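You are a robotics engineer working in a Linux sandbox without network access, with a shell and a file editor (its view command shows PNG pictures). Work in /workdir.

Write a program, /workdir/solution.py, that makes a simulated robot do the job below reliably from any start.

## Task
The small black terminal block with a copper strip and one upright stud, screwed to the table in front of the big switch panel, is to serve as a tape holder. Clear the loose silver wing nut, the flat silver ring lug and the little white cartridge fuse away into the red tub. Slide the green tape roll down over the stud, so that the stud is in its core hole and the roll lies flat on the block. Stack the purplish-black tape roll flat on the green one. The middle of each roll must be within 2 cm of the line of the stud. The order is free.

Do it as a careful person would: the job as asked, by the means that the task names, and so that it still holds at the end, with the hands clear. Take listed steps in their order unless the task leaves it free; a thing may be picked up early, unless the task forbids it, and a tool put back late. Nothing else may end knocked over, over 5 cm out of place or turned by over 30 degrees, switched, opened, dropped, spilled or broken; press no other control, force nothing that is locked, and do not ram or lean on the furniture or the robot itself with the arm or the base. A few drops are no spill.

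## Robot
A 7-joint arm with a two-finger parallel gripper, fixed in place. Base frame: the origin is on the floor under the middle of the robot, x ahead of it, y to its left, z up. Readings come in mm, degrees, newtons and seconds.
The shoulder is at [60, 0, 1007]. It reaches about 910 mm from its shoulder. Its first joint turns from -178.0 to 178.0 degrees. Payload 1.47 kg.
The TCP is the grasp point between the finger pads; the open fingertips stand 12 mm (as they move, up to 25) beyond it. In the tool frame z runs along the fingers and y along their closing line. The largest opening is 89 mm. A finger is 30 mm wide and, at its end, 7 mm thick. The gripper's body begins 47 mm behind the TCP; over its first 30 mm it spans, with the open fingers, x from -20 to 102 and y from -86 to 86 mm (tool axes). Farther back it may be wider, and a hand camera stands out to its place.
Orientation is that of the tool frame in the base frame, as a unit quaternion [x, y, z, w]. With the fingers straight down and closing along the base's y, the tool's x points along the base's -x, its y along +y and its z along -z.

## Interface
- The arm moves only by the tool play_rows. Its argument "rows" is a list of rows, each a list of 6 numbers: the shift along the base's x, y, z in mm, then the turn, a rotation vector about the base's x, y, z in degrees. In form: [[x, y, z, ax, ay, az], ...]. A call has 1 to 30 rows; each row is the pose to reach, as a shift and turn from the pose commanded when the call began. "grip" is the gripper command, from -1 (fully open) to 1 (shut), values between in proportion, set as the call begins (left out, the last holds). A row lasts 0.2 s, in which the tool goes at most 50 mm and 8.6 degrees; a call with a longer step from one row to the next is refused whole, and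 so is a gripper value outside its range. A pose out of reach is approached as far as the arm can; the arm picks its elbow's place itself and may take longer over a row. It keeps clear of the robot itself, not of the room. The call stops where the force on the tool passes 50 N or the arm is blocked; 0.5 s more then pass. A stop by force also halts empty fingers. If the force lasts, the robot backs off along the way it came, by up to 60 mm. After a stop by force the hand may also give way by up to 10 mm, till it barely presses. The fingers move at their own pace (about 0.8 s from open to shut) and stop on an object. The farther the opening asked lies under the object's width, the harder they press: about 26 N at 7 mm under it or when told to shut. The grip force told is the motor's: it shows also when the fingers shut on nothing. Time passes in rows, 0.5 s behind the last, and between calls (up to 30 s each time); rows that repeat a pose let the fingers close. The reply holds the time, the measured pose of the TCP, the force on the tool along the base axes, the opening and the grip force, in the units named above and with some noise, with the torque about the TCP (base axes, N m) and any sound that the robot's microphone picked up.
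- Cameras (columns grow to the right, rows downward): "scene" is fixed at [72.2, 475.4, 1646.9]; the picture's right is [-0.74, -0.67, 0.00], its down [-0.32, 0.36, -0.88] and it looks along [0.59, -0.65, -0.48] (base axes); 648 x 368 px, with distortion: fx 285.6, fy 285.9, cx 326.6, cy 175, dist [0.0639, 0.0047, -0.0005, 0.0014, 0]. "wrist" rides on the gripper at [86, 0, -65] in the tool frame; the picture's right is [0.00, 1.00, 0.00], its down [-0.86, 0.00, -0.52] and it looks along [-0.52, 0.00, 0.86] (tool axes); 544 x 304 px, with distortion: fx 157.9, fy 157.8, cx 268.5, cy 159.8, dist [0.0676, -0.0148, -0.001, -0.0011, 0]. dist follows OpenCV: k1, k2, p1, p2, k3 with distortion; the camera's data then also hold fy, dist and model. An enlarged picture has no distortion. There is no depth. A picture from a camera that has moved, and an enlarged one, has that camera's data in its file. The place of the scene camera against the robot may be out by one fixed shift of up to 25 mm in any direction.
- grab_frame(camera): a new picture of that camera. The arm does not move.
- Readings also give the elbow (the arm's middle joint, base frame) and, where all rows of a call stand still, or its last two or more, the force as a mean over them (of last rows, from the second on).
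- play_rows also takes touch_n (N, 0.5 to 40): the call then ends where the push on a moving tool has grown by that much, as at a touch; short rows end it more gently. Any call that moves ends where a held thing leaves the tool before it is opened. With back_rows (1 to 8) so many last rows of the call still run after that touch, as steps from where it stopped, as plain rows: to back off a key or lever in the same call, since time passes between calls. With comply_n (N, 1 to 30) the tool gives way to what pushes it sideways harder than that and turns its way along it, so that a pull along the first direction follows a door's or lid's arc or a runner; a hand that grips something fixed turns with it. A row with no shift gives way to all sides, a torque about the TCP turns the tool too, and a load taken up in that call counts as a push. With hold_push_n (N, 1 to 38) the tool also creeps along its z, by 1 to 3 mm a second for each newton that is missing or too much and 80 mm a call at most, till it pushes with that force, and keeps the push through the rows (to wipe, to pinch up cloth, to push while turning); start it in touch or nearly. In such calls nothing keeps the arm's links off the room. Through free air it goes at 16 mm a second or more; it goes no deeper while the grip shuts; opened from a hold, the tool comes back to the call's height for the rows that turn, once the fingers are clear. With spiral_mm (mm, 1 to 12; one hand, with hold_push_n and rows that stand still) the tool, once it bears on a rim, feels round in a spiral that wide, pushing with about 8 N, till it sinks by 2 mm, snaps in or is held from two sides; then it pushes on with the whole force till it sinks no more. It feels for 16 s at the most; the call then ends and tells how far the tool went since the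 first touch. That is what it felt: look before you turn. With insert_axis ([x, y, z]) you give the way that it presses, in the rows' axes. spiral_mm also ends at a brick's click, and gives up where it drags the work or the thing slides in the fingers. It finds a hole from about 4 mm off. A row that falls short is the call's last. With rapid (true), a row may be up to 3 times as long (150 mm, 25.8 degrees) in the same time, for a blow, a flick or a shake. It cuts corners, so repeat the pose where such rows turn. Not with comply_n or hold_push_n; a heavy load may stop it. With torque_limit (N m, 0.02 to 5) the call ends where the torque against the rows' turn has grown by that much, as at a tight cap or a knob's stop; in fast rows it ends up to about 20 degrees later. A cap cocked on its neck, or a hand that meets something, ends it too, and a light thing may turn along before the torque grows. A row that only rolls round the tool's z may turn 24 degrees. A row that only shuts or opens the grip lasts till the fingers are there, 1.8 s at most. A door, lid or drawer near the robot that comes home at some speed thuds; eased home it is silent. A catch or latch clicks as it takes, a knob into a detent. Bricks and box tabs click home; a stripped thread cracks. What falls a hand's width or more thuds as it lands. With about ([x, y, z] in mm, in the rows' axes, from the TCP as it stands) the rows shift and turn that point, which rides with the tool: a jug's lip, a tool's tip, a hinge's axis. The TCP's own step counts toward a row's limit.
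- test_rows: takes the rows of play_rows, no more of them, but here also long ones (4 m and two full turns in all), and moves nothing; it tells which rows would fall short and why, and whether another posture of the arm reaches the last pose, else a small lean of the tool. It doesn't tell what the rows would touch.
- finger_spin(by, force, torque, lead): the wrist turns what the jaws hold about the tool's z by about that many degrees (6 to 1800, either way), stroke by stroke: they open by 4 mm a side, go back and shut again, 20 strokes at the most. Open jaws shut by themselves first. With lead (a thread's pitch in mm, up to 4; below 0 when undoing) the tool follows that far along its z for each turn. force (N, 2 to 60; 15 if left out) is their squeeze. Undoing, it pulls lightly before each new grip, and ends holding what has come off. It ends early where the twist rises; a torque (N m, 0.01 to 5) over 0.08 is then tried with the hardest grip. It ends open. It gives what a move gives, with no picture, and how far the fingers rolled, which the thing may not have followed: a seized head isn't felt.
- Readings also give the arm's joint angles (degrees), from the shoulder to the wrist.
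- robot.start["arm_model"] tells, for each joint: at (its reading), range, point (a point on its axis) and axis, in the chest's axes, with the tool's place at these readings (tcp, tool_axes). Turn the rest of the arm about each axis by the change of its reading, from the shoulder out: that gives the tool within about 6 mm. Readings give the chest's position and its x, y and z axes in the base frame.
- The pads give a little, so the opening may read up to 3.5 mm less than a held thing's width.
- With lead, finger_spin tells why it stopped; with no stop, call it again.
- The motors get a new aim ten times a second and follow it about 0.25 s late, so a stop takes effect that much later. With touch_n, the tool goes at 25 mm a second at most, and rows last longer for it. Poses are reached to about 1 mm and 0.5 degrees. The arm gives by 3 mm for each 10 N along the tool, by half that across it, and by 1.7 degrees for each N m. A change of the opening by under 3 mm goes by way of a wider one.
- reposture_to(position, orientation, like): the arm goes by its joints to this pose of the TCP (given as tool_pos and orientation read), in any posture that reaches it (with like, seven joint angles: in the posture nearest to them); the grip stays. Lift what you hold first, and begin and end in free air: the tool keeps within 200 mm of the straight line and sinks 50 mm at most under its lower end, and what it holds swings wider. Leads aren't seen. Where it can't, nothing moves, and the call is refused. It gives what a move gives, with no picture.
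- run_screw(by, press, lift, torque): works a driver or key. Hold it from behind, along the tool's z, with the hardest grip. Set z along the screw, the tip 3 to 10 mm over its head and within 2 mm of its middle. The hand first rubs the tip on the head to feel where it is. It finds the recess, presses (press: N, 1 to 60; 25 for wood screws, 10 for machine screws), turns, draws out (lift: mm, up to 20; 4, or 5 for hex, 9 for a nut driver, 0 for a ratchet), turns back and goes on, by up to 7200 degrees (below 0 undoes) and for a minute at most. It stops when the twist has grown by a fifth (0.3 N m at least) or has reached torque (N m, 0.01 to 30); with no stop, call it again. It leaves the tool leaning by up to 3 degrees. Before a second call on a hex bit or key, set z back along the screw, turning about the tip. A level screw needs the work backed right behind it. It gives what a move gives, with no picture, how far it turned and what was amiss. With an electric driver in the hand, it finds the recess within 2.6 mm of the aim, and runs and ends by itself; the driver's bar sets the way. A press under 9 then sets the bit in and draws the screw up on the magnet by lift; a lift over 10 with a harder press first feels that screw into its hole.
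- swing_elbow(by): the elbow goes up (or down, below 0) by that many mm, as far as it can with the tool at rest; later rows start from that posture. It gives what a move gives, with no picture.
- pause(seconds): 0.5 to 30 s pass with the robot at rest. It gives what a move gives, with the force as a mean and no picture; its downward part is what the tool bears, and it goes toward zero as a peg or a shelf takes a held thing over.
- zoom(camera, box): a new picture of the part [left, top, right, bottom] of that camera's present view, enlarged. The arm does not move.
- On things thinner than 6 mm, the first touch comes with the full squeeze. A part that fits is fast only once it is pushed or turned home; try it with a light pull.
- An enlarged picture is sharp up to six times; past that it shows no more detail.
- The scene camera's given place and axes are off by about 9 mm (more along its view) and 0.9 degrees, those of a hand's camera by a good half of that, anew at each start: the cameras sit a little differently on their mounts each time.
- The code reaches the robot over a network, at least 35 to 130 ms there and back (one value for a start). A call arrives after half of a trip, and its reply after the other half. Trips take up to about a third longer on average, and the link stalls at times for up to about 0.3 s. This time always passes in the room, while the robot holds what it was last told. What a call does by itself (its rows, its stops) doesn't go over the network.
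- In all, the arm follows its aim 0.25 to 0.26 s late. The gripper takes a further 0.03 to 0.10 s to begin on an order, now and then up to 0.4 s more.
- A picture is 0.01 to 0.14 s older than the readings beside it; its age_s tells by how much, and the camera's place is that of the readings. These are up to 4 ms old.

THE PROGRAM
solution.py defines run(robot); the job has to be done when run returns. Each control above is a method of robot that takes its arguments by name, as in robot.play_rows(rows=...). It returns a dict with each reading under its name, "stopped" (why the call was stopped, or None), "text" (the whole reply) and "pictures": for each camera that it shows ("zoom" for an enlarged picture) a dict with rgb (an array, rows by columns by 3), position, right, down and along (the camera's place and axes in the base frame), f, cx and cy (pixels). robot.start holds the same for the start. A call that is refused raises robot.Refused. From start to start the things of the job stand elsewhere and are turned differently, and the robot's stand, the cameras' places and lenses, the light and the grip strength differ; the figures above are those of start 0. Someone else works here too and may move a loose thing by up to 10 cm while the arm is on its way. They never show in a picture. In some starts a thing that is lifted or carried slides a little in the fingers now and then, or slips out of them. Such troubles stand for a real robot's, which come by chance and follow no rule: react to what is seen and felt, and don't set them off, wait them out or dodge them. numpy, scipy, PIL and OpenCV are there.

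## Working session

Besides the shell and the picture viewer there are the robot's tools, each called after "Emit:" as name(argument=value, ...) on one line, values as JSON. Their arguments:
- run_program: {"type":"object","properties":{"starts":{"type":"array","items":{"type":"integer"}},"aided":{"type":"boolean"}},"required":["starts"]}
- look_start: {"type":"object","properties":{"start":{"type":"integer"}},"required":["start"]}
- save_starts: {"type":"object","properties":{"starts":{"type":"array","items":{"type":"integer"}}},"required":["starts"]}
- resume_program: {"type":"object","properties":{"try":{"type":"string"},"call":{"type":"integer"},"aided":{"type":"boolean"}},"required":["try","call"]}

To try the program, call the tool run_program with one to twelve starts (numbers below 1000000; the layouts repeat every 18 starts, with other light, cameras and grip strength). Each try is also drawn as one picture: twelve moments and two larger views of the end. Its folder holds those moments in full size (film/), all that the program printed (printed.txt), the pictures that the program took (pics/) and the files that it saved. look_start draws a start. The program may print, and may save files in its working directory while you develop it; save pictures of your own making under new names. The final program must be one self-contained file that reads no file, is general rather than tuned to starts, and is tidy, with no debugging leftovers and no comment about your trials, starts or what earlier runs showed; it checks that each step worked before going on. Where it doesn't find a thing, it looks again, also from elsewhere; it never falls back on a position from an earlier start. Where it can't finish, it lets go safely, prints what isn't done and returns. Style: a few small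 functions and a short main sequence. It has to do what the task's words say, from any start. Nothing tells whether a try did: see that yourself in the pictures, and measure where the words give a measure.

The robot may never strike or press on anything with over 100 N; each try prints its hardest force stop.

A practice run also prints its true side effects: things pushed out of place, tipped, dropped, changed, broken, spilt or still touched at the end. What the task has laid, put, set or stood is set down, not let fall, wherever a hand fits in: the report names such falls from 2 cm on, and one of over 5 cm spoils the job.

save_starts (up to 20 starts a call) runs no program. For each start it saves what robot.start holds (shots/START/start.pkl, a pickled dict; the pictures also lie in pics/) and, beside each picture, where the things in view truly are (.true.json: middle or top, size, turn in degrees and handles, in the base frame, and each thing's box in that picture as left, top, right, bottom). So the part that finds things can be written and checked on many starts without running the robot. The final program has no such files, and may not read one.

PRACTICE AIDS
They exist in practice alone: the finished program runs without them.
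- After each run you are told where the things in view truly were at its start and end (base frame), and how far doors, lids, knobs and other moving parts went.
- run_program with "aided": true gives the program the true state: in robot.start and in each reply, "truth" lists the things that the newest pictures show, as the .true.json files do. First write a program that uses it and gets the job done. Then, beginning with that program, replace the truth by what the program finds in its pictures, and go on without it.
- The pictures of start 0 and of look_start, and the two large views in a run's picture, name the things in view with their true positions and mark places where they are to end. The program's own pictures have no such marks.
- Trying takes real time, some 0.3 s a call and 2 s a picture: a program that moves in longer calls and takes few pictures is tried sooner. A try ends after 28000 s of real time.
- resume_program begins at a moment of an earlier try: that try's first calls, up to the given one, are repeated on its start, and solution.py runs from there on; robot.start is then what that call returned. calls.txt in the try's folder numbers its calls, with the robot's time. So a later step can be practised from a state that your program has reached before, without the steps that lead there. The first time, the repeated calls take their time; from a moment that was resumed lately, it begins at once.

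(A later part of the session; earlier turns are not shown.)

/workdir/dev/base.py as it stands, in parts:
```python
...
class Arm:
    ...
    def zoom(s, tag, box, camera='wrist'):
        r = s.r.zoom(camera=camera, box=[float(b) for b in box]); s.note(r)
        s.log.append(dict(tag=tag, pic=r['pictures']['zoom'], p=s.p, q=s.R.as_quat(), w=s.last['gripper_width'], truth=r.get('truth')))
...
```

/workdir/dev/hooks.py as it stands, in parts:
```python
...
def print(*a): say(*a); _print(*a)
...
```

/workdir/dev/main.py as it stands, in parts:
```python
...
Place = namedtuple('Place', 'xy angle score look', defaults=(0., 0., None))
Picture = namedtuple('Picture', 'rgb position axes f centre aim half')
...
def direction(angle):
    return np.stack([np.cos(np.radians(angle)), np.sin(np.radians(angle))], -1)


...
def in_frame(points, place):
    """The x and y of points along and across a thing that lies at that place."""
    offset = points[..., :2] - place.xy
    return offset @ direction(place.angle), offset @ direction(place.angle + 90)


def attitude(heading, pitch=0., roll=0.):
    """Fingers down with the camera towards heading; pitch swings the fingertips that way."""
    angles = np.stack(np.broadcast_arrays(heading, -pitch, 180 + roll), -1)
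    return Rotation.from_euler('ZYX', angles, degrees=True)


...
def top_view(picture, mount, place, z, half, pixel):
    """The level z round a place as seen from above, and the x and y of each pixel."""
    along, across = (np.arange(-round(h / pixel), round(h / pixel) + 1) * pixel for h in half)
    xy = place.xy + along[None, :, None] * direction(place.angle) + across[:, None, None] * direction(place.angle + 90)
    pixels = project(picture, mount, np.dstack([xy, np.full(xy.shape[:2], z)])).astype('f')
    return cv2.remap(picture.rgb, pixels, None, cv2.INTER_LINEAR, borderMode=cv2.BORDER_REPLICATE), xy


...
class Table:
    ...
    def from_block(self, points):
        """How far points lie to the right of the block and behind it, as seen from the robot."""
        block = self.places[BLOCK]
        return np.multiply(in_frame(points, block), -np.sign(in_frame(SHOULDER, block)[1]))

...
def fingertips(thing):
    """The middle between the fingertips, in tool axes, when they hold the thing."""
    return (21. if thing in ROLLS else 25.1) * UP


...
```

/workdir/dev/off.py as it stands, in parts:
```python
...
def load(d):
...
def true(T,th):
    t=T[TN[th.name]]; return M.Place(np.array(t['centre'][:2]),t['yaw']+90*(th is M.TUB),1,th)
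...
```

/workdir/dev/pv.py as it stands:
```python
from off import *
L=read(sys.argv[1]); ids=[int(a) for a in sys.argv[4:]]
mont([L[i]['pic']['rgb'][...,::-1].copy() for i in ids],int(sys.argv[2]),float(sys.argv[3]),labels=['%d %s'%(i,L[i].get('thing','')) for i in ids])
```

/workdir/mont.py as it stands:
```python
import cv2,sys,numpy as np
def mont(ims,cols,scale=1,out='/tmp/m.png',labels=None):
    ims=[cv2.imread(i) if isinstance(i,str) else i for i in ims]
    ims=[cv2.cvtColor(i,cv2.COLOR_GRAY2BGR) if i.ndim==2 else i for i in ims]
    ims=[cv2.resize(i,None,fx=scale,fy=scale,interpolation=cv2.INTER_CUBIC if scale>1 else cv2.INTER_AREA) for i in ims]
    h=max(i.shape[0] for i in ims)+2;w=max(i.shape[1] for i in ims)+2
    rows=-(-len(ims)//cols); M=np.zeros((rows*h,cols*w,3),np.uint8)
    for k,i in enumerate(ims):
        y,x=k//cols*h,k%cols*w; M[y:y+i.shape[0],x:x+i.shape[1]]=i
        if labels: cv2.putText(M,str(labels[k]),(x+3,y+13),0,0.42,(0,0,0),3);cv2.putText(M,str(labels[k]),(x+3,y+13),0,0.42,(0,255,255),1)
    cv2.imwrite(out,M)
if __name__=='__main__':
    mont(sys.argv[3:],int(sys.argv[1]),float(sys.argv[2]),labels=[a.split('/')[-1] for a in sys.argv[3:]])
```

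Emit:
run_program(starts=[74,75,76,78,83,84], aided=true)

```text
start 74: the program ran to its end; ended at 277 s after 166 calls; force stops 0; side effects: none; picture: runs/034_start74/film.png
truly, at the start (base frame, mm): wing nut middle [560.0, 461.0, 949.0], turned 111.0 degrees; dead cell tub middle [478.0, 68.0, 962.0], turned 80.0 degrees; ring lug middle [394.0, 185.0, 943.0], turned 119.0 degrees; cartridge fuse middle [392.0, 613.0, 943.0], turned -150.0 degrees; insulating tape middle [298.0, 422.0, 949.0], turned -43.0 degrees; terminal post middle [382.0, 523.0, 953.0], turned -45.0 degrees; tape roll middle [159.0, 354.0, 950.0], turned 84.0 degrees
truly, at the end (base frame, mm): wing nut middle [550.0, 9.0, 956.0], turned -46.0 degrees; dead cell tub middle [531.0, 4.0, 962.0], turned 78.0 degrees; ring lug middle [522.0, 5.0, 947.0], turned -12.0 degrees; cartridge fuse middle [527.0, 14.0, 947.0], turned 157.0 degrees; insulating tape middle [383.0, 523.0, 964.0], turned -46.0 degrees; terminal post middle [382.0, 523.0, 953.0], turned -45.0 degrees; tape roll middle [380.0, 523.0, 984.0], turned 72.0 degrees; test key middle [706.0, 169.0, 968.0], slid to -0.0 (shut 0.0, open 3.0); AA cell middle [592.0, 281.0, 951.0], turned -45.0 degrees; AA cell middle [608.0, 297.0, 951.0], turned -45.0 degrees; cell tester middle [721.0, 212.0, 958.0], turned -45.0 degrees; cell tray middle [608.0, 297.0, 951.0], turned -45.0 degrees; AA cell middle [624.0, 313.0, 951.0], turned -45.0 degrees; minus contact middle [726.0, 257.0, 969.0], slid to -0.0 (shut 0.0, open 4.0); plus contact middle [766.0, 218.0, 969.0], slid to -0.0 (shut 0.0, open 0.0); machine screw middle [509.0, 374.0, 948.0], turned -47.0 degrees
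truly, parts that move: test key slides from 0 (shut) to 3 (open) mm: -0 at the start, -0 to -0 on the way, -0 at the end; plus contact slides from 0 (shut) to 0 (open) mm: -0 at the start, -0 to -0 on the way, -0 at the end; minus contact slides from 0 (shut) to 4 (open) mm: -0 at the start, -0 to -0 on the way, -0 at the end; main switch turns from 0 (shut) to 90 (open) degrees: 0 at the start, 0 to 0 on the way, 0 at the end; nav lamp switch turns from -15 (shut) to 15 (open) degrees: -15 at the start, -15 to -15 on the way, -15 at the end; blower switch turns from -15 (shut) to 15 (open) degrees: -15 at the start, -15 to -15 on the way, -15 at the end; float switch turns from 0 (shut) to 35 (open) degrees: -0 at the start, -0 to -0 on the way, -0 at the end
Setback: the fingers did not get hold of the wing nut

start 75: the program ran to its end; ended at 285 s after 165 calls; force stops 0; side effects: none; picture: runs/034_start75/film.png
truly, at the start (base frame, mm): wing nut middle [406.0, -347.0, 949.0], turned 147.0 degrees; dead cell tub middle [387.0, -457.0, 962.0], turned -149.0 degrees; ring lug middle [401.0, -52.0, 943.0], turned -105.0 degrees; insulating tape middle [549.0, -16.0, 949.0], turned -91.0 degrees; terminal post middle [690.0, 0.0, 953.0], turned -90.0 degrees; tape roll middle [482.0, -139.0, 950.0], turned 15.0 degrees
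truly, at the end (base frame, mm): wing nut middle [381.0, -447.0, 958.0], turned 120.0 degrees; dead cell tub middle [387.0, -457.0, 962.0], turned -149.0 degrees; ring lug middle [380.0, -445.0, 947.0], turned -60.0 degrees; cartridge fuse middle [399.0, -444.0, 947.0], turned 121.0 degrees; insulating tape middle [690.0, 1.0, 964.0], turned -91.0 degrees; terminal post middle [690.0, 0.0, 953.0], turned -90.0 degrees; tape roll middle [692.0, -1.0, 984.0], turned 35.0 degrees; test key middle [668.0, -480.0, 968.0], slid to -0.0 (shut 0.0, open 3.0); AA cell middle [667.0, -320.0, 951.0], turned -90.0 degrees; AA cell middle [690.0, -320.0, 951.0], turned -90.0 degrees; cell tray middle [690.0, -320.0, 951.0], turned -90.0 degrees; cell tester middle [710.0, -460.0, 958.0], turned -90.0 degrees; AA cell middle [713.0, -320.0, 951.0], turned -90.0 degrees
truly, parts that move: test key slides from 0 (shut) to 3 (open) mm: -0 at the start, -0 to -0 on the way, -0 at the end; blower switch turns from -15 (shut) to 15 (open) degrees: -15 at the start, -15 to -15 on the way, -15 at the end; minus contact slides from 0 (shut) to 4 (open) mm: -0 at the start, -0 to -0 on the way, -0 at the end; main switch turns from 0 (shut) to 90 (open) degrees: 0 at the start, 0 to 0 on the way, 0 at the end; nav lamp switch turns from -15 (shut) to 15 (open) degrees: -15 at the start, -15 to -15 on the way, -15 at the end; top tool cabinet drawer slides from 0 (shut) to 375 (open) mm: 0 at the start, 0 to 0 on the way, 0 at the end; blower fan turns from 0 (shut) to 360 (open) degrees: 0 at the start, 0 to 0 on the way, 0 at the end
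Setback: the fingers did not get hold of the ring lug

start 76: the program ran to its end; ended at 305 s after 177 calls; force stops 0; side effects: none; picture: runs/034_start76/film.png
truly, at the start (base frame, mm): wing nut middle [395.0, 394.0, 949.0], turned 172.0 degrees; dead cell tub middle [555.0, 42.0, 962.0], turned 112.0 degrees; ring lug middle [524.0, 571.0, 943.0], turned 38.0 degrees; cartridge fuse middle [456.0, 543.0, 943.0], turned 16.0 degrees; insulating tape middle [318.0, 491.0, 949.0], turned -85.0 degrees; terminal post middle [382.0, 594.0, 953.0], turned -45.0 degrees; tape roll middle [187.0, 433.0, 950.0], turned 171.0 degrees; machine screw middle [509.0, 445.0, 948.0], turned -47.0 degrees; machine screw middle [478.0, 473.0, 948.0], turned -57.0 degrees; AA cell middle [592.0, 352.0, 951.0], turned -45.0 degrees; screw tray middle [509.0, 467.0, 951.0], turned -45.0 degrees; AA cell middle [608.0, 368.0, 951.0], turned -45.0 degrees; cell tray middle [608.0, 368.0, 951.0], turned -45.0 degrees; machine screw middle [532.0, 468.0, 948.0], turned -27.0 degrees; machine screw middle [501.0, 496.0, 948.0], turned -37.0 degrees; AA cell middle [624.0, 384.0, 951.0], turned -45.0 degrees
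truly, at the end (base frame, mm): wing nut middle [541.0, 36.0, 963.0], turned -157.0 degrees; dead cell tub middle [555.0, 42.0, 962.0], turned 112.0 degrees; ring lug middle [554.0, 42.0, 947.0], turned 24.0 degrees; cartridge fuse middle [552.0, 41.0, 952.0], turned 23.0 degrees; insulating tape middle [382.0, 594.0, 964.0], turned -106.0 degrees; terminal post middle [382.0, 594.0, 953.0], turned -45.0 degrees; tape roll middle [381.0, 593.0, 984.0], turned 167.0 degrees; test key middle [706.0, 239.0, 968.0], slid to -0.0 (shut 0.0, open 3.0); AA cell middle [592.0, 352.0, 951.0], turned -45.0 degrees; cell tester middle [721.0, 283.0, 958.0], turned -45.0 degrees; AA cell middle [608.0, 368.0, 951.0], turned -45.0 degrees; cell tray middle [608.0, 368.0, 951.0], turned -45.0 degrees; minus contact middle [726.0, 328.0, 969.0], slid to -0.0 (shut 0.0, open 4.0); battery cable stub middle [848.0, 100.0, 950.0], turned -37.0 degrees; AA cell middle [624.0, 384.0, 951.0], turned -45.0 degrees
truly, parts that move: test key slides from 0 (shut) to 3 (open) mm: -0 at the start, -0 to -0 on the way, -0 at the end; plus contact slides from 0 (shut) to 0 (open) mm: -0 at the start, -0 to -0 on the way, -0 at the end; minus contact slides from 0 (shut) to 4 (open) mm: -0 at the start, -0 to -0 on the way, -0 at the end; main switch turns from 0 (shut) to 90 (open) degrees: 0 at the start, 0 to 0 on the way, 0 at the end; nav lamp switch turns from -15 (shut) to 15 (open) degrees: -15 at the start, -15 to -15 on the way, -15 at the end; blower switch turns from -15 (shut) to 15 (open) degrees: -15 at the start, -15 to -15 on the way, -15 at the end
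Setback: stopped in row 7: the held thing left the tool; the commanded pose is now the measured one
Setback: stopped in row 4: the held thing left the tool; the commanded pose is now the measured one

start 78: the program ran to its end; ended at 251 s after 149 calls; force stops 0; side effects: none; picture: runs/034_start78/film.png
truly, at the start (base frame, mm): wing nut middle [513.0, -413.0, 949.0], turned -27.0 degrees; dead cell tub middle [572.0, -268.0, 962.0], turned 176.0 degrees; ring lug middle [699.0, -92.0, 943.0], turned 143.0 degrees; insulating tape middle [620.0, -80.0, 949.0], turned -90.0 degrees; terminal post middle [790.0, -50.0, 953.0], turned -90.0 degrees; tape roll middle [687.0, -267.0, 950.0], turned 81.0 degrees
truly, at the end (base frame, mm): wing nut middle [573.0, -260.0, 966.0], turned -94.0 degrees; dead cell tub middle [572.0, -268.0, 962.0], turned 176.0 degrees; ring lug middle [572.0, -272.0, 947.0], turned 86.0 degrees; cartridge fuse middle [573.0, -273.0, 952.0], turned -91.0 degrees; insulating tape middle [789.0, -51.0, 964.0], turned -84.0 degrees; terminal post middle [790.0, -50.0, 953.0], turned -90.0 degrees; tape roll middle [789.0, -49.0, 984.0], turned 97.0 degrees; machine screw middle [774.0, -246.0, 948.0], turned -92.0 degrees; machine screw middle [772.0, -204.0, 948.0], turned -102.0 degrees; screw tray middle [790.0, -230.0, 951.0], turned -90.0 degrees; AA cell middle [767.0, -370.0, 951.0], turned -90.0 degrees; machine screw middle [805.0, -204.0, 948.0], turned -82.0 degrees; machine screw middle [807.0, -246.0, 948.0], turned -72.0 degrees; AA cell middle [790.0, -370.0, 951.0], turned -90.0 degrees; cell tray middle [790.0, -370.0, 951.0], turned -90.0 degrees; AA cell middle [813.0, -370.0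, 951.0], turned -90.0 degrees
truly, parts that move: blower switch turns from -15 (shut) to 15 (open) degrees: -15 at the start, -15 to -15 on the way, -15 at the end; nav lamp switch turns from -15 (shut) to 15 (open) degrees: -15 at the start, -15 to -15 on the way, -15 at the end; main switch turns from 0 (shut) to 90 (open) degrees: 0 at the start, 0 to 0 on the way, 0 at the end; top tool cabinet drawer slides from 0 (shut) to 375 (open) mm: 0 at the start, 0 to 0 on the way, 0 at the end; float switch turns from 0 (shut) to 35 (open) degrees: -0 at the start, -0 to -0 on the way, -0 at the end

start 83: the program ran to its end; ended at 254 s after 149 calls; force stops 0; side effects: none; picture: runs/034_start83/film.png
truly, at the start (base frame, mm): wing nut middle [500.0, -352.0, 949.0], turned -78.0 degrees; dead cell tub middle [609.0, -379.0, 962.0], turned 13.0 degrees; ring lug middle [481.0, -184.0, 943.0], turned -3.0 degrees; cartridge fuse middle [713.0, -28.0, 943.0], turned -146.0 degrees; insulating tape middle [633.0, -16.0, 949.0], turned 149.0 degrees; terminal post middle [790.0, 0.0, 953.0], turned -90.0 degrees; tape roll middle [561.0, -208.0, 950.0], turned -9.0 degrees
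truly, at the end (base frame, mm): wing nut middle [612.0, -395.0, 956.0], turned 100.0 degrees; dead cell tub middle [609.0, -379.0, 962.0], turned 13.0 degrees; ring lug middle [607.0, -369.0, 947.0], turned -77.0 degrees; cartridge fuse middle [592.0, -381.0, 947.0], turned 103.0 degrees; insulating tape middle [789.0, 0.0, 964.0], turned 149.0 degrees; terminal post middle [790.0, 0.0, 953.0], turned -90.0 degrees; tape roll middle [790.0, 1.0, 984.0], turned 10.0 degrees; AA cell middle [767.0, -320.0, 951.0], turned -90.0 degrees; test key middle [768.0, -480.0, 968.0], slid to -0.0 (shut 0.0, open 3.0); AA cell middle [790.0, -320.0, 951.0], turned -90.0 degrees; cell tray middle [790.0, -320.0, 951.0], turned -90.0 degrees; AA cell middle [813.0, -320.0, 951.0], turned -90.0 degrees; machine screw middle [774.0, -196.0, 948.0], turned -92.0 degrees; cell tester middle [810.0, -460.0, 958.0], turned -90.0 degrees; screw tray middle [790.0, -180.0, 951.0], turned -90.0 degrees; machine screw middle [772.0, -154.0, 948.0], turned -102.0 degrees
truly, parts that move: blower switch turns from -15 (shut) to 15 (open) degrees: -15 at the start, -15 to -15 on the way, -15 at the end; main switch turns from 0 (shut) to 90 (open) degrees: 0 at the start, 0 to 0 on the way, 0 at the end; float switch turns from 0 (shut) to 35 (open) degrees: -0 at the start, -0 to -0 on the way, -0 at the end; test key slides from 0 (shut) to 3 (open) mm: -0 at the start, -0 to -0 on the way, -0 at the end

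start 84: the program ran to its end; ended at 318 s after 178 calls; force stops 0; side effects: none; picture: runs/034_start84/film.png
truly, at the start (base frame, mm): wing nut middle [362.0, -99.0, 949.0], turned 26.0 degrees; dead cell tub middle [542.0, -504.0, 962.0], turned -30.0 degrees; ring lug middle [430.0, -58.0, 943.0], turned 143.0 degrees; cartridge fuse middle [764.0, -45.0, 943.0], turned -125.0 degrees; insulating tape middle [516.0, -47.0, 949.0], turned 168.0 degrees; terminal post middle [690.0, 0.0, 953.0], turned -90.0 degrees; tape roll middle [463.0, -164.0, 950.0], turned 81.0 degrees
truly, at the end (base frame, mm): wing nut middle [545.0, -493.0, 960.0], turned -104.0 degrees; dead cell tub middle [543.0, -504.0, 962.0], turned -30.0 degrees; ring lug middle [541.0, -513.0, 947.0], turned 62.0 degrees; cartridge fuse middle [533.0, -508.0, 949.0], turned 65.0 degrees; insulating tape middle [690.0, 0.0, 964.0], turned 178.0 degrees; terminal post middle [690.0, 0.0, 953.0], turned -90.0 degrees; tape roll middle [690.0, 0.0, 984.0], turned 100.0 degrees; test key middle [668.0, -480.0, 968.0], slid to -0.0 (shut 0.0, open 3.0); cell tester middle [710.0, -460.0, 958.0], turned -90.0 degrees; AA cell middle [667.0, -320.0, 951.0], turned -90.0 degrees; plus contact middle [745.0, -488.0, 969.0], slid to -0.0 (shut 0.0, open 0.0); minus contact middle [745.0, -432.0, 969.0], slid to -0.0 (shut 0.0, open 4.0); AA cell middle [690.0, -320.0, 951.0], turned -90.0 degrees; cell tray middle [690.0, -320.0, 951.0], turned -90.0 degrees; AA cell middle [713.0, -320.0, 951.0], turned -90.0 degrees; battery cable stub middle [670.0, -680.0, 950.0], turned -82.0 degrees
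truly, parts that move: top tool cabinet drawer slides from 0 (shut) to 375 (open) mm: 0 at the start, 0 to 0 on the way, 0 at the end; main switch turns from 0 (shut) to 90 (open) degrees: 0 at the start, 0 to 0 on the way, 0 at the end; nav lamp switch turns from -15 (shut) to 15 (open) degrees: -15 at the start, -15 to -15 on the way, -15 at the end; blower switch turns from -15 (shut) to 15 (open) degrees: -15 at the start, -15 to -15 on the way, -15 at the end; test key slides from 0 (shut) to 3 (open) mm: -0 at the start, -0 to -0 on the way, -0 at the end; minus contact slides from 0 (shut) to 4 (open) mm: -0 at the start, -0 to -0 on the way, -0 at the end; plus contact slides from 0 (shut) to 0 (open) mm: -0 at the start, -0 to -0 on the way, -0 at the end
Setback: stopped in row 1: the held thing left the tool; the commanded pose is now the measured one
Setback: stopped in row 7: the held thing left the tool; the commanded pose is now the measured one
```

```bash
cd /workdir; python3 dev/summ.py runs/034_start* | cut -c1-260; for s in 74 75; do echo; grep -n -B9 -A9 'Setback' runs/034_start$s/trace.txt | cut -c1-190; done; grep -h END runs/034_start{76,78}/trace.txt
```

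```text
== 034_start74
   Setback: the fingers did not get hold of the wing nut
   sight bloc .75/.46 tub .87/.32 gree .91/.20 purp .85/.28 lug .79/.42 fuse .72/.45 nut .60/.35
   close termin 0.78/8.0 tub 0.85/0.4 ring l 0.87/0.7 fuse 0.76/0.3 wing n 0.73/0.6 green  0.88/0.8 purple 0.85/1.1
   feel max 1.9 changed 0 2356 0 791 0 0 2575 | ring(85,15,0) tub(-11,15,0) fuse(-31,15,0) tub(-11,15,0) wing(41,35,0) wing(45,15,0 c1.2) tub(-12,15,0) gree(-1,10,0) purp(-4,10,0)
== 034_start75
   Setback: the fingers did not get hold of the ring lug
   sight bloc .81/.44 tub .73/.32 gree .88/.22 purp .90/.27 lug .78/.45 fuse .61/.45 nut .73/.40
   close termin 0.74/2.2 tub 0.90/0.4 ring l 0.83/0.7 fuse 0.70/0.4 wing n 0.89/0.4 green  0.89/0.4 purple 0.84/0.4
   feel max 2.5 changed 0 0 2269 0 1146 0 648 | ring(85,15,0) ring(-81,15,0) tub(-5,15,0) fuse(66,15,0) tub(-5,15,0) wing(11,-15,0) tub(-5,-10,0) gree(2,10,0) purp(-2,10,0)
== 034_start76
   !! call 100 stopped in row 7: the held thing left the tool; the commanded pose is now the me [426.4, 388.3, 1030.3]
   Setback: stopped in row 7: the held thing left the tool; the commanded pose is now the measured one
   !! call 134 stopped in row 4: the held thing left the tool; the commanded pose is now the me [355.7, 569.0, 1027.6]
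   Setback: stopped in row 4: the held thing left the tool; the commanded pose is now the measured one
   sight bloc .79/.45 tub .82/.33 gree .86/.21 purp .85/.31 lug .72/.44 fuse .71/.53 nut .73/.45
   close termin 0.76/1.6 tub 0.91/0.6 ring l 0.81/0.1 fuse 0.76/0.7 wing n 0.88/0.7 green  0.87/0.9 purple 0.84/0.6
   feel max 1.6 changed 0 2285 0 761 0 0 526 | ring(-14,20,0) tub(17,20,0) fuse(-37,15,0) tub(17,15,0) wing(-55,-15,0) wing(-55,-15,0) tub(17,-15,0) gree(-2,10,0) gree(-4,10,0) purp(-4,10,0)
== 034_start78
   sight bloc .75/.46 tub .83/.37 gree .87/.24 purp .84/.29 lug .69/.45 fuse .70/.50 nut .63/.41
   close termin 0.72/3.9 tub 0.92/0.7 ring l 0.82/0.9 fuse 0.68/0.9 wing n 0.90/0.5 green  0.87/0.6 purple 0.84/0.8
   feel max 1.6 changed 0 2395 0 883 0 948 | ring(-28,15,0) tub(-66,15,0) fuse(22,35,0) tub(-65,35,0) wing(13,15,0) tub(-64,15,0) gree(-2,20,0) purp(3,20,0)
== 034_start83
   sight bloc .76/.45 tub .80/.34 gree .84/.20 purp .86/.27 lug .82/.40 fuse .63/.54 nut .70/.40
   close termin 0.74/2.5 tub 0.91/1.0 ring l 0.89/0.4 fuse 0.70/0.9 wing n 0.90/0.5 green  0.88/0.9 purple 0.85/1.0
   feel max 1.4 changed 0 2219 0 1141 0 850 | ring(18,15,0) tub(-40,15,0) fuse(35,15,0) tub(-41,15,0) wing(-38,-15,0) tub(137,-15,0) gree(2,20,0) purp(3,20,0)
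== 034_start84
   !! call 102 stopped in row 1: the held thing left the tool; the commanded pose is now the me [389.9, -87.6, 1029.3]
   Setback: stopped in row 1: the held thing left the tool; the commanded pose is now the measured one
   !! call 153 stopped in row 7: the held thing left the tool; the commanded pose is now the me [460.2, -163.2, 1026.1]
   Setback: stopped in row 7: the held thing left the tool; the commanded pose is now the measured one
   sight bloc .78/.48 tub .83/.36 gree .90/.19 purp .90/.29 lug .83/.44 fuse .60/.45 nut .66/.41
   close termin 0.80/3.7 tub 0.91/0.6 ring l 0.92/0.9 fuse 0.68/0.1 wing n 0.89/0.9 green  0.89/0.6 purple 0.86/1.0
   feel max 1.0 changed 0 2255 0 809 0 0 1936 | ring(-29,15,0) tub(-74,30,3) fuse(58,35,0) tub(-73,35,3) wing(40,-15,0) wing(-38,-15,0) tub(106,-15,-9) gree(-4,10,0) purp(2,10,0) purp(2,10,0)

30-  choose tub [538.9   2.1 955.6] hpr [ -11.5   15.  -180. ] az 0 cost 6.0 crowd 0.0
31-  [90] feel 0.2 [ 0.2 -0.   0.2] w 6.0
32-  [95 p28] inspect tub [531.3   3.7] -> ('0.92', '[531.4   4.2]', 168) err [0.4 0.2] 0 z962.0 tilt0 
33-  changed 791
34-  [97 p29] inspect tub [531.4   4.2] -> ('0.92', '[531.4   4.2]', 169) err [0.4 0.2] 1 z962.0 tilt0 
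35-  changed 0
36-  [99 p30] inspect wing nut [560.2 461.4] -> ('0.85', '[559.7 461.5]', 111) err [-0.3  0.5] -0 z949.0 tilt0 
37-  choose wing nut [550.9 484.9 948.3] hpr [ 86.7  35.  180. ] az 45 cost 19.0 crowd 0.0
38-  [103] feel 31.6 [ 0.4 -1.1 31.6] w 20.8
39:Setback: the fingers did not get hold of the wing nut
40-  [109 p31] inspect tub [531.4   4.2] -> ('0.92', '[531.4   4.2]', 169) err [0.4 0.2] 1 z962.0 tilt0 
41-  changed 0
42-  [111 p32] inspect wing nut [559.7 461.5] -> ('0.73', '[559.7 461.5]', 111) err [-0.3  0.5] -0 z949.0 tilt0 ANY
43-  choose wing nut [568.6 438.1 943.6] hpr [ 86.7  15.  180. ] az 41 cost 15.0 crowd 1.2
44-  [115] feel 5.6 [-0.8 -0.3  5.6] w 21.4
45-  shut 3.5 25.0 [568.  432.1 968.1]
46-  [120 p33] inspect tub [531.4   4.2] -> ('0.85', '[531.4   4.2]', 169) err [0.4 0.2] 1 z962.0 tilt0 
47-  choose tub [521.3   6.3 955.6] hpr [ -11.5   15.  -180. ] az 1 cost 6.0 crowd 0.0
48-  [122] feel 6.0 [ 1.8 -0.5  6. ] w 3.6

9-  sight 14 ring lug 0.78 [401.8 -51.7] err [0.8 0.3] -3 z943.0 tilt0 next 0.45 [362.5  92.5]
10-  sight 14 fuse 0.61 [725.  55.] err [0. 0.] -3 z943.0 tilt0 next 0.45 [342.5 -17.3]
11-  sight 14 wing nut 0.73 [ 403.7 -348.3] err [-2.3 -1.3] -1 z949.0 tilt0 next 0.40 [733.8  63.8]
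12-  [53 p19] inspect tub [ 385.3 -461.6] -> ('0.92', '[ 386.9 -457.4]', -59) err [-0.1 -0.4] 0 z962.0 tilt0 
13-  changed 0
14-  [55 p20] inspect ring lug [401.8 -51.7] -> ('0.84', '[401.6 -51.9]', 255) err [0.6 0.1] 0 z943.0 tilt0 
15-  choose ring lug [399.3 -60.6 943.8] hpr [  75.4   15.  -180. ] az -10 cost 3.0 crowd 0.0
16-  [59] feel 5.3 [ 0.9 -1.2  5.3] w 17.5
17-  shut 0.0 22.6 [398.5 -68.1 968.3]
18:Setback: the fingers did not get hold of the ring lug
19-  [66 p21] inspect tub [ 386.9 -457.4] -> ('0.90', '[ 386.6 -456.9]', -58) err [-0.4  0.1] 1 z962.0 tilt0 
20-  changed 0
21-  [70 p23] inspect ring lug [401.6 -51.9] -> ('0.83', '[ 380.6 -115.7]', 254) err [0.6 0.3] 0 z943.0 tilt0 
22-  choose ring lug [ 372.6 -143.6  943.8] hpr [-106.   15.  180.] az -25 cost 3.0 crowd 0.0
23-  [74] feel 5.3 [ 0.  -1.1  5.3] w 17.9
24-  shut 6.2 27.2 [ 374.3 -138.4  968.2]
25-  [79 p24] inspect tub [ 386.6 -456.9] -> ('0.90', '[ 386.6 -456.9]', -60) err [-0.4  0.1] -1 z962.0 tilt0 
26-  choose tub [ 395.7 -473.   955.8] hpr [-60.4  15.  180. ] az -55 cost 6.0 crowd 0.0
27-  [81] feel -0.8 [-0.6  1.6 -0.8] w 6.2
END [('ring lug', [554.0, 42.0, 947.0], 0), ('cartridge fuse', [552.0, 41.0, 952.0], 6), ('wing nut', [541.0, 36.0, 963.0], 5), ('dead cell tub', [555.0, 42.0, 962.0], 0), ('terminal post', [382.0, 594.0, 953.0], 0), ('insulating tape', [382.0, 594.0, 964.0], 0), ('tape roll', [381.0, 593.0, 984.0], 0)]
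END [('ring lug', [572.0, -272.0, 947.0], 0), ('cartridge fuse', [573.0, -273.0, 952.0], 6), ('wing nut', [573.0, -260.0, 966.0], 7), ('dead cell tub', [572.0, -268.0, 962.0], 0), ('terminal post', [790.0, -50.0, 953.0], 0), ('insulating tape', [789.0, -51.0, 964.0], 0), ('tape roll', [789.0, -49.0, 984.0], 0)]
```

```bash
cd /workdir/runs/034_start74; ls . film | head -40; sed -n 98,108p calls.txt | cut -c1-330
```

```text
.:
calls.txt
film
film.png
log.pkl
pics
printed.txt
solution.py
trace.txt

film:
00_0s.png
01_17s.png
02_34s.png
03_53s.png
04_71s.png
05_101s.png
06_123s.png
07_146s.png
08_176s.png
09_210s.png
10_247s.png
11_277s.png
98 162.9 s play_rows
99 163.0 s zoom
100 165.8 s play_rows
101 167.2 s play_rows
102 170.6 s play_rows
103 171.5 s play_rows
104 172.3 s play_rows
105 173.1 s play_rows
106 174.5 s play_rows
107 175.9 s play_rows
108 179.7 s play_rows
```

```bash
cd /workdir/dev; python3 pv.py ../runs/034_start74 2 1.2 30 32
```

```text
(no output)
```

View /tmp/m.png

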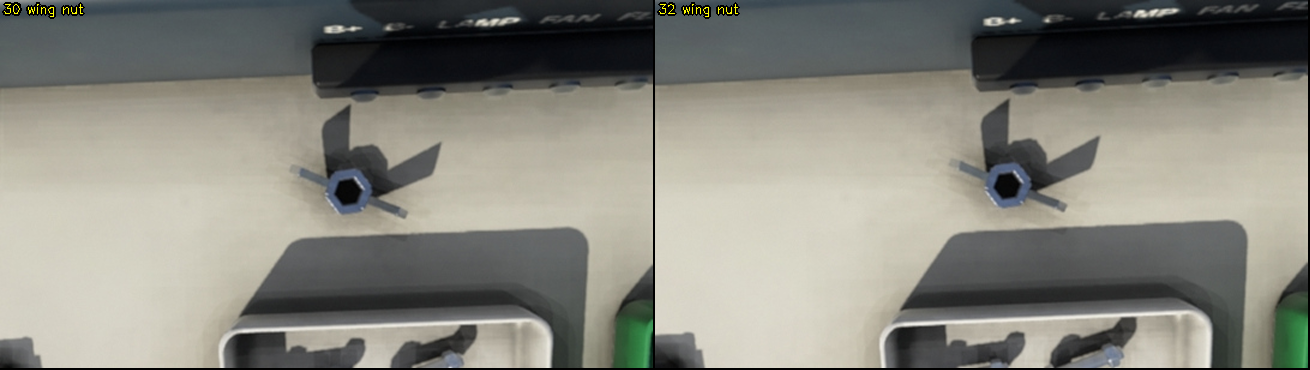

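View /workdir/runs/034_start74/film/08_176s.png

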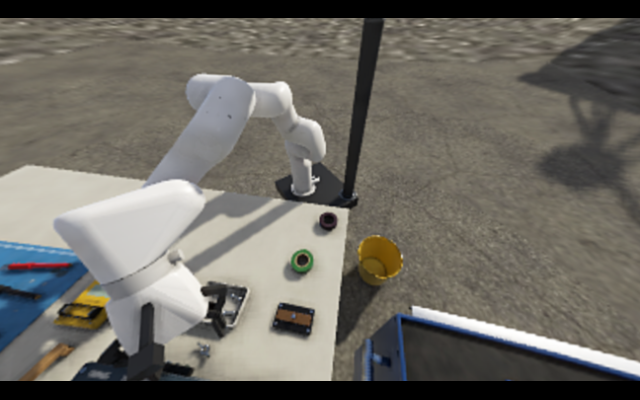

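```bash
cd /workdir/runs/034_start74; ls pics | head -5; ls pics | wc -l; ls pics | sed 's/.*_//' | sort | uniq -c; python3 - <<'EOF'
import json,glob
for f in sorted(glob.glob('/workdir/shots/2/pics/*true.json'))[:1]:
    for t in json.load(open(f)) if isinstance(json.load(open(f)),list) else json.load(open(f)).get('things',[]):
        print({k:v for k,v in t.items() if k!='box'})
EOF
```

```text
000_scene.json
000_scene.png
000_wrist.json
000_wrist.png
004_zoom.json
88
      1 scene.json
      1 scene.png
      1 wrist.json
      1 wrist.png
     42 zoom.json
     42 zoom.png
{'name': 'wing nut', 'centre': [560.0, 461.0, 949.0], 'size': [42.0, 16.0, 18.0], 'yaw': 111.0, 'tilt': 0, 'foot_top_z': [940.0, 958.0]}
{'name': 'dead cell tub', 'centre': [478.0, 68.0, 962.0], 'size': [50.0, 85.0, 45.0], 'yaw': 80.0, 'tilt': 0, 'foot_top_z': [940.0, 985.0]}
{'name': 'ring lug', 'centre': [394.0, 185.0, 943.0], 'size': [45.0, 18.0, 6.0], 'yaw': 119.0, 'tilt': 0, 'foot_top_z': [940.0, 946.0]}
{'name': 'cartridge fuse', 'centre': [392.0, 613.0, 943.0], 'size': [40.0, 7.0, 7.0], 'yaw': -150.0, 'tilt': 0, 'foot_top_z': [940.0, 947.0]}
{'name': 'insulating tape', 'centre': [298.0, 422.0, 949.0], 'size': [62.0, 62.0, 19.0], 'yaw': -43.0, 'tilt': 0, 'foot_top_z': [940.0, 959.0]}
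{'name': 'terminal post', 'centre': [382.0, 523.0, 953.0], 'size': [90.0, 50.0, 26.0], 'yaw': -45.0, 'tilt': 0, 'foot_top_z': [940.0, 966.0]}
{'name': 'tape roll', 'centre': [159.0, 354.0, 950.0], 'size': [60.0, 57.0, 20.0], 'yaw': 84.0, 'tilt': 0, 'foot_top_z': [940.0, 960.0]}
```

```bash
cd /workdir/dev; python3 - <<'EOF'
from off import *
t,P,T,L=load('../runs/034_start74')
t.places[M.BLOCK]=true(T,M.BLOCK)
rot=M.attitude(86.7,35); tips=np.array([550.9,484.9,948.3+31.6])
tcp=tips-rot.apply(M.fingertips(M.NUT))
def show(n,p): print(n, t.from_block(p).round(0), round(p[2]-940))
for n,q in dict(tipL=[15,17,25],tipR=[-15,-17,25],tipL2=[15,-17,25],kn1=[15,65,-37],kn2=[15,-65,-37],kn3=[-15,65,-37],kn4=[-15,-65,-37],b1=[102,86,-47],b2=[102,-86,-47],b3=[102,45,-61],b4=[102,-45,-61],b5=[-20,86,-47],b6=[-20,-86,-47],back=[-45,30,-75],back2=[-45,-30,-75]).items(): show(n,tcp+rot.apply(q))
print(rot.as_matrix())
EOF
ls ../shots/2/pics
```

```text
tipL [151. 113.] 49
tipR [142.  72.] 31
tipL2 [126.  90.] 49
kn1 [210. 118.] 99
kn2 [113.  32.] 99
kn3 [227. 100.] 82
kn4 [130.  13.] 82
b1 [183. 181.] 157
b2 [54. 67.] 157
b3 [157. 148.] 169
b4 [90. 88.] 169
b5 [249. 107.] 87
b6 [121.  -8.] 87
back [231.  42.] 96
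back2 [187.   2.] 96
[[ 0.05  1.    0.03]
 [ 0.82 -0.06  0.57]
 [ 0.57  0.   -0.82]]
000_scene.json
000_scene.png
000_scene.true.json
000_wrist.json
000_wrist.png
000_wrist.true.json
```

View /workdir/start0/pics/000_scene.png

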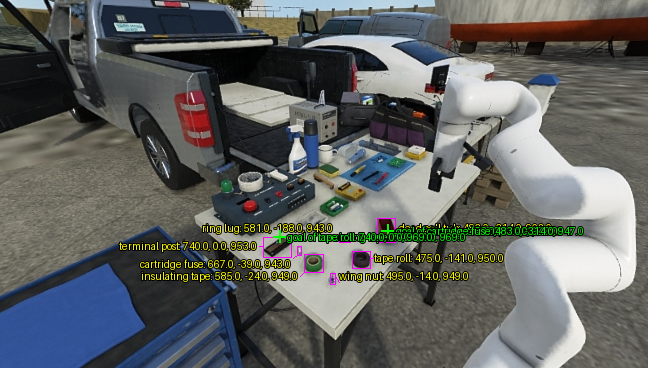

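```bash
cd /workdir/runs; grep -E 'feel (2[0-9]|[3-9][0-9])\.' 0[123]*_start*/trace.txt | cut -c1-150 | tail -30; cat 0[23]*_start*/trace.txt | grep -c feel; cat 034_start74/pics/099_zoom.json | head -c 600; ls 034_start74/pics | tail -5
```

```text
012_start4/trace.txt:  [58] feel 66.2 [-0.3 -1.2 66.2] w 19.6
012_start4/trace.txt:  [69] feel 67.1 [ 0.3  0.2 67.1] w 19.4
012_start4/trace.txt:  [80] feel 67.2 [ 0.6  0.9 67.2] w 20.0
012_start4/trace.txt:  [91] feel 66.8 [-0.4  0.  66.8] w 19.1
012_start4/trace.txt:  [102] feel 67.3 [-1.1  0.3 67.3] w 17.2
012_start4/trace.txt:  [113] feel 71.4 [-1.7  0.8 71.4] w 23.8
025_start54/trace.txt:  [69] feel 22.1 [ 0.3 -0.2 22.1] w 35.9
025_start54/trace.txt:  [82] feel 21.9 [-0.2  0.5 21.9] w 36.0
025_start54/trace.txt:  [96] feel 21.8 [ 0.8  0.5 21.8] w 35.7
025_start54/trace.txt:  [109] feel 22.4 [-0.3 -0.9 22.4] w 36.0
025_start54/trace.txt:  [123] feel 22.2 [-0.6  1.  22.2] w 36.5
025_start54/trace.txt:  [136] feel 22.1 [ 0.7 -0.6 22.1] w 35.5
025_start54/trace.txt:  [152] feel 22.1 [-0.1 -0.3 22.1] w 35.3
025_start54/trace.txt:  [167] feel 21.5 [ 0.5  0.8 21.5] w 35.7
034_start74/trace.txt:  [103] feel 31.6 [ 0.4 -1.1 31.6] w 20.8
532
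193_zoom.png
196_zoom.json
196_zoom.png
198_zoom.json
198_zoom.pngcat: 034_start74/pics/099_zoom.json: No such file or directory
```

```bash
cd /workdir; cat > solution.py <<'EOF'
import numpy as np
def run(robot):
    r=robot.start; print(r['tool_pos'],r['force'],r['torque'],r['joint angles'],r['elbow'])
    for n in (14,13):
        rows=[[0,0,-2.48*(i+1),0,0,0] for i in range(n)]
        r=robot.play_rows(rows=rows,touch_n=3)
        print(r['tool_pos'],r['force'],r['torque'],r['joint angles'],r['elbow'],r['stopped'])
        if r['stopped']: break
    r=robot.pause(seconds=.6); print(r['force'],r['torque'])
    robot.grab_frame(camera='wrist')
    s=robot.grab_frame(camera='scene')['pictures']['scene']
    d=np.array(r['tool_pos'])-s['position']; u=s['cx']+s['f']*(d@s['right'])/(d@s['along']); v=s['cy']+s['f']*(d@s['down'])/(d@s['along'])
    robot.zoom(camera='scene',box=[max(u-90,0),max(v-60,0),min(u+90,647),min(v+60,367)])
    r=robot.play_rows(rows=[[0,0,-1.*(i+1),0,0,0] for i in range(8)],touch_n=5)
    print(r['tool_pos'],r['force'],r['torque'],r['stopped'])
EOF
```

```text
(no output)
```

Emit:
resume_program(try="runs/034_start74", call=101)

```text
start 74: the program ran to its end; ended at 174 s after 7 calls; force stops 0; side effects: none; picture: runs/035_start74/film.png
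truly, at the start (base frame, mm): wing nut middle [560.0, 461.0, 949.0], turned 111.0 degrees; dead cell tub middle [478.0, 68.0, 962.0], turned 80.0 degrees; ring lug middle [394.0, 185.0, 943.0], turned 119.0 degrees; cartridge fuse middle [392.0, 613.0, 943.0], turned -150.0 degrees; insulating tape middle [298.0, 422.0, 949.0], turned -43.0 degrees; terminal post middle [382.0, 523.0, 953.0], turned -45.0 degrees; tape roll middle [159.0, 354.0, 950.0], turned 84.0 degrees
truly, at the end (base frame, mm): wing nut middle [560.0, 461.0, 949.0], turned 111.0 degrees; insulating tape middle [298.0, 422.0, 949.0], turned -43.0 degrees; terminal post middle [382.0, 523.0, 953.0], turned -45.0 degrees; tape roll middle [159.0, 354.0, 950.0], turned 84.0 degrees; machine screw middle [501.0, 425.0, 948.0], turned -37.0 degrees; machine screw middle [532.0, 398.0, 948.0], turned -27.0 degrees; blower switch middle [614.0, 530.0, 1020.0], turned to -15.0 degrees (shut -15.0, open 15.0); screw tray middle [509.0, 396.0, 951.0], turned -45.0 degrees; nav lamp switch middle [572.0, 572.0, 1020.0], turned to -15.0 degrees (shut -15.0, open 15.0); machine screw middle [478.0, 402.0, 948.0], turned -57.0 degrees; machine screw middle [509.0, 374.0, 948.0], turned -47.0 degrees; scorched fuse middle [661.0, 485.0, 1026.0], turned -45.0 degrees; cell tester middle [721.0, 212.0, 958.0], turned -45.0 degrees; board brush middle [827.0, 333.0, 954.0], turned 35.0 degrees; plus contact middle [766.0, 218.0, 969.0], slid to -0.0 (shut 0.0, open 0.0); test key middle [706.0, 169.0, 968.0], slid to -0.0 (shut 0.0, open 3.0)
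truly, parts that move: test key slides from 0 (shut) to 3 (open) mm: -0 at the start, -0 to -0 on the way, -0 at the end; plus contact slides from 0 (shut) to 0 (open) mm: -0 at the start, -0 to -0 on the way, -0 at the end; main switch turns from 0 (shut) to 90 (open) degrees: 0 at the start, 0 to 0 on the way, 0 at the end; nav lamp switch turns from -15 (shut) to 15 (open) degrees: -15 at the start, -15 to -15 on the way, -15 at the end; float switch turns from 0 (shut) to 35 (open) degrees: -0 at the start, -0 to -0 on the way, -0 at the end; blower switch turns from -15 (shut) to 15 (open) degrees: -15 at the start, -15 to -15 on the way, -15 at the end
[551.6, 469.6, 1030.8] [-0.1, -0.3, -0.3] [0.0, -0.03, -0.02] [29.3, 23.7, 9.5, 86.0, 29.1, 50.2, -64.6] [196.4, 88.2, 1254.0]
[551.4, 469.2, 996.7] [0.1, 0.0, 2.4] [0.05, -0.05, 0.02] [28.9, 24.8, 10.3, 89.8, 30.6, 45.7, -67.4] [203.2, 89.1, 1252.1] None
[551.2, 468.7, 994.6] [0.1, 0.0, -0.2] [0.01, 0.03, -0.01] [28.9, 24.9, 10.3, 90.0, 30.7, 45.5, -67.5] [203.2, 89.1, 1252.1] stopped in row 2: the force on the tool changed by as much as was asked; the commanded pose now lies on the row's line, as far along as the tool got
[0.2, 0.3, -0.2] [-0.01, 0.04, -0.01]
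[551.2, 468.8, 993.5] [-0.4, -0.9, 1.5] [-0.02, -0.02, 0.01] stopped in row 4: the force on the tool changed by as much as was asked; the commanded pose now lies on the row's line, as far along as the tool got
```

```bash
cd /workdir; ls runs/035_start74/pics; python3 - <<'EOF'
import cv2,glob,numpy as np
f=sorted(glob.glob('/workdir/runs/035_start74/pics/*.png'))
ims=[cv2.imread(x) for x in f if 'zoom' in x or 'wrist' in x][-2:]
ims=[cv2.resize(i,None,fx=450/i.shape[0],fy=450/i.shape[0]) for i in ims]
cv2.imwrite('/tmp/m.png',np.hstack(ims))
EOF
```

```text
129_wrist.json
129_wrist.png
130_scene.json
130_scene.png
131_zoom.json
131_zoom.png
```

View /tmp/m.png

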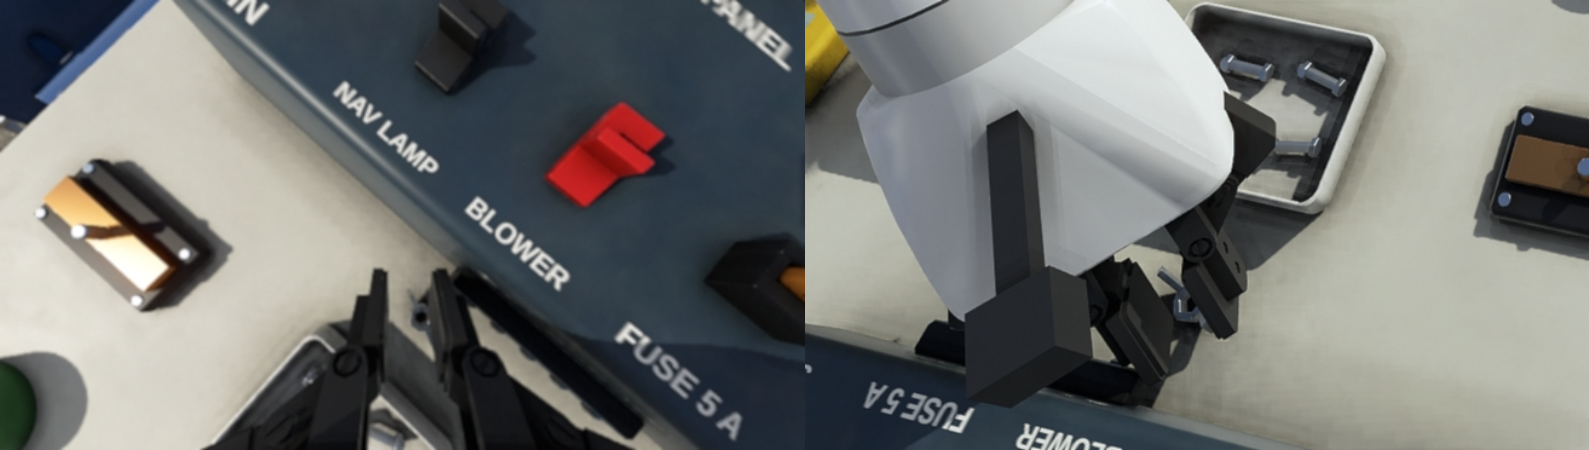

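```bash
cd /workdir/dev; python3 - <<'EOF'
from off import *
import cv2
ims=[];lab=[]
for d in ('../runs/034_start74','../runs/034_start76','../runs/034_start75'):
    t,P,T,L=load(d); b=true(T,M.BLOCK); t.places[M.BLOCK]=b
    s=-np.sign(M.in_frame(M.SHOULDER,b)[1]); ang=b.angle+(0 if s>0 else 180)
    c=b.xy+200*M.direction(ang)+110*M.direction(ang+90)
    pics=[M.Picture(**l['pic']) for l in L]
    pics=sorted(pics,key=lambda p:np.linalg.norm(p.aim-c))
    pics=[pics[0]]+[p for p in pics[1:] if p.half>100][:1]
    for p in pics:
        v=M.top_view(p,t.mount,M.Place(c,ang),940+47,(120,50),.5)[0][::-1,:,::-1].copy()
        v=(255*(v/255.)**.6).astype('u1')
        for x in range(100,320,20): cv2.line(v,(int((x-80)*2),0),(int((x-80)*2),8),(0,255,255)); cv2.putText(v,str(x),(int((x-80)*2)-10,20),0,.3,(0,255,255))
        for y in range(70,160,10): cv2.line(v,(0,int((160-y)*2)),(480,int((160-y)*2)),(0,255,255)) if y in(110,120) else None; cv2.putText(v,str(y),(2,int((160-y)*2)+3),0,.3,(0,0,255))
        ims.append(v); lab.append('%s cam %s'%(d[-2:],t.from_block(p.position).round(0)))
mont(ims,2,1.4,labels=None); print(lab)
EOF
```

```text
['74 cam [169.  82.]', '74 cam [294.  53.]', '76 cam [119.  83.]', '76 cam [343.   4.]', '75 cam [ 2. 39.]', '75 cam [356. -62.]']
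```

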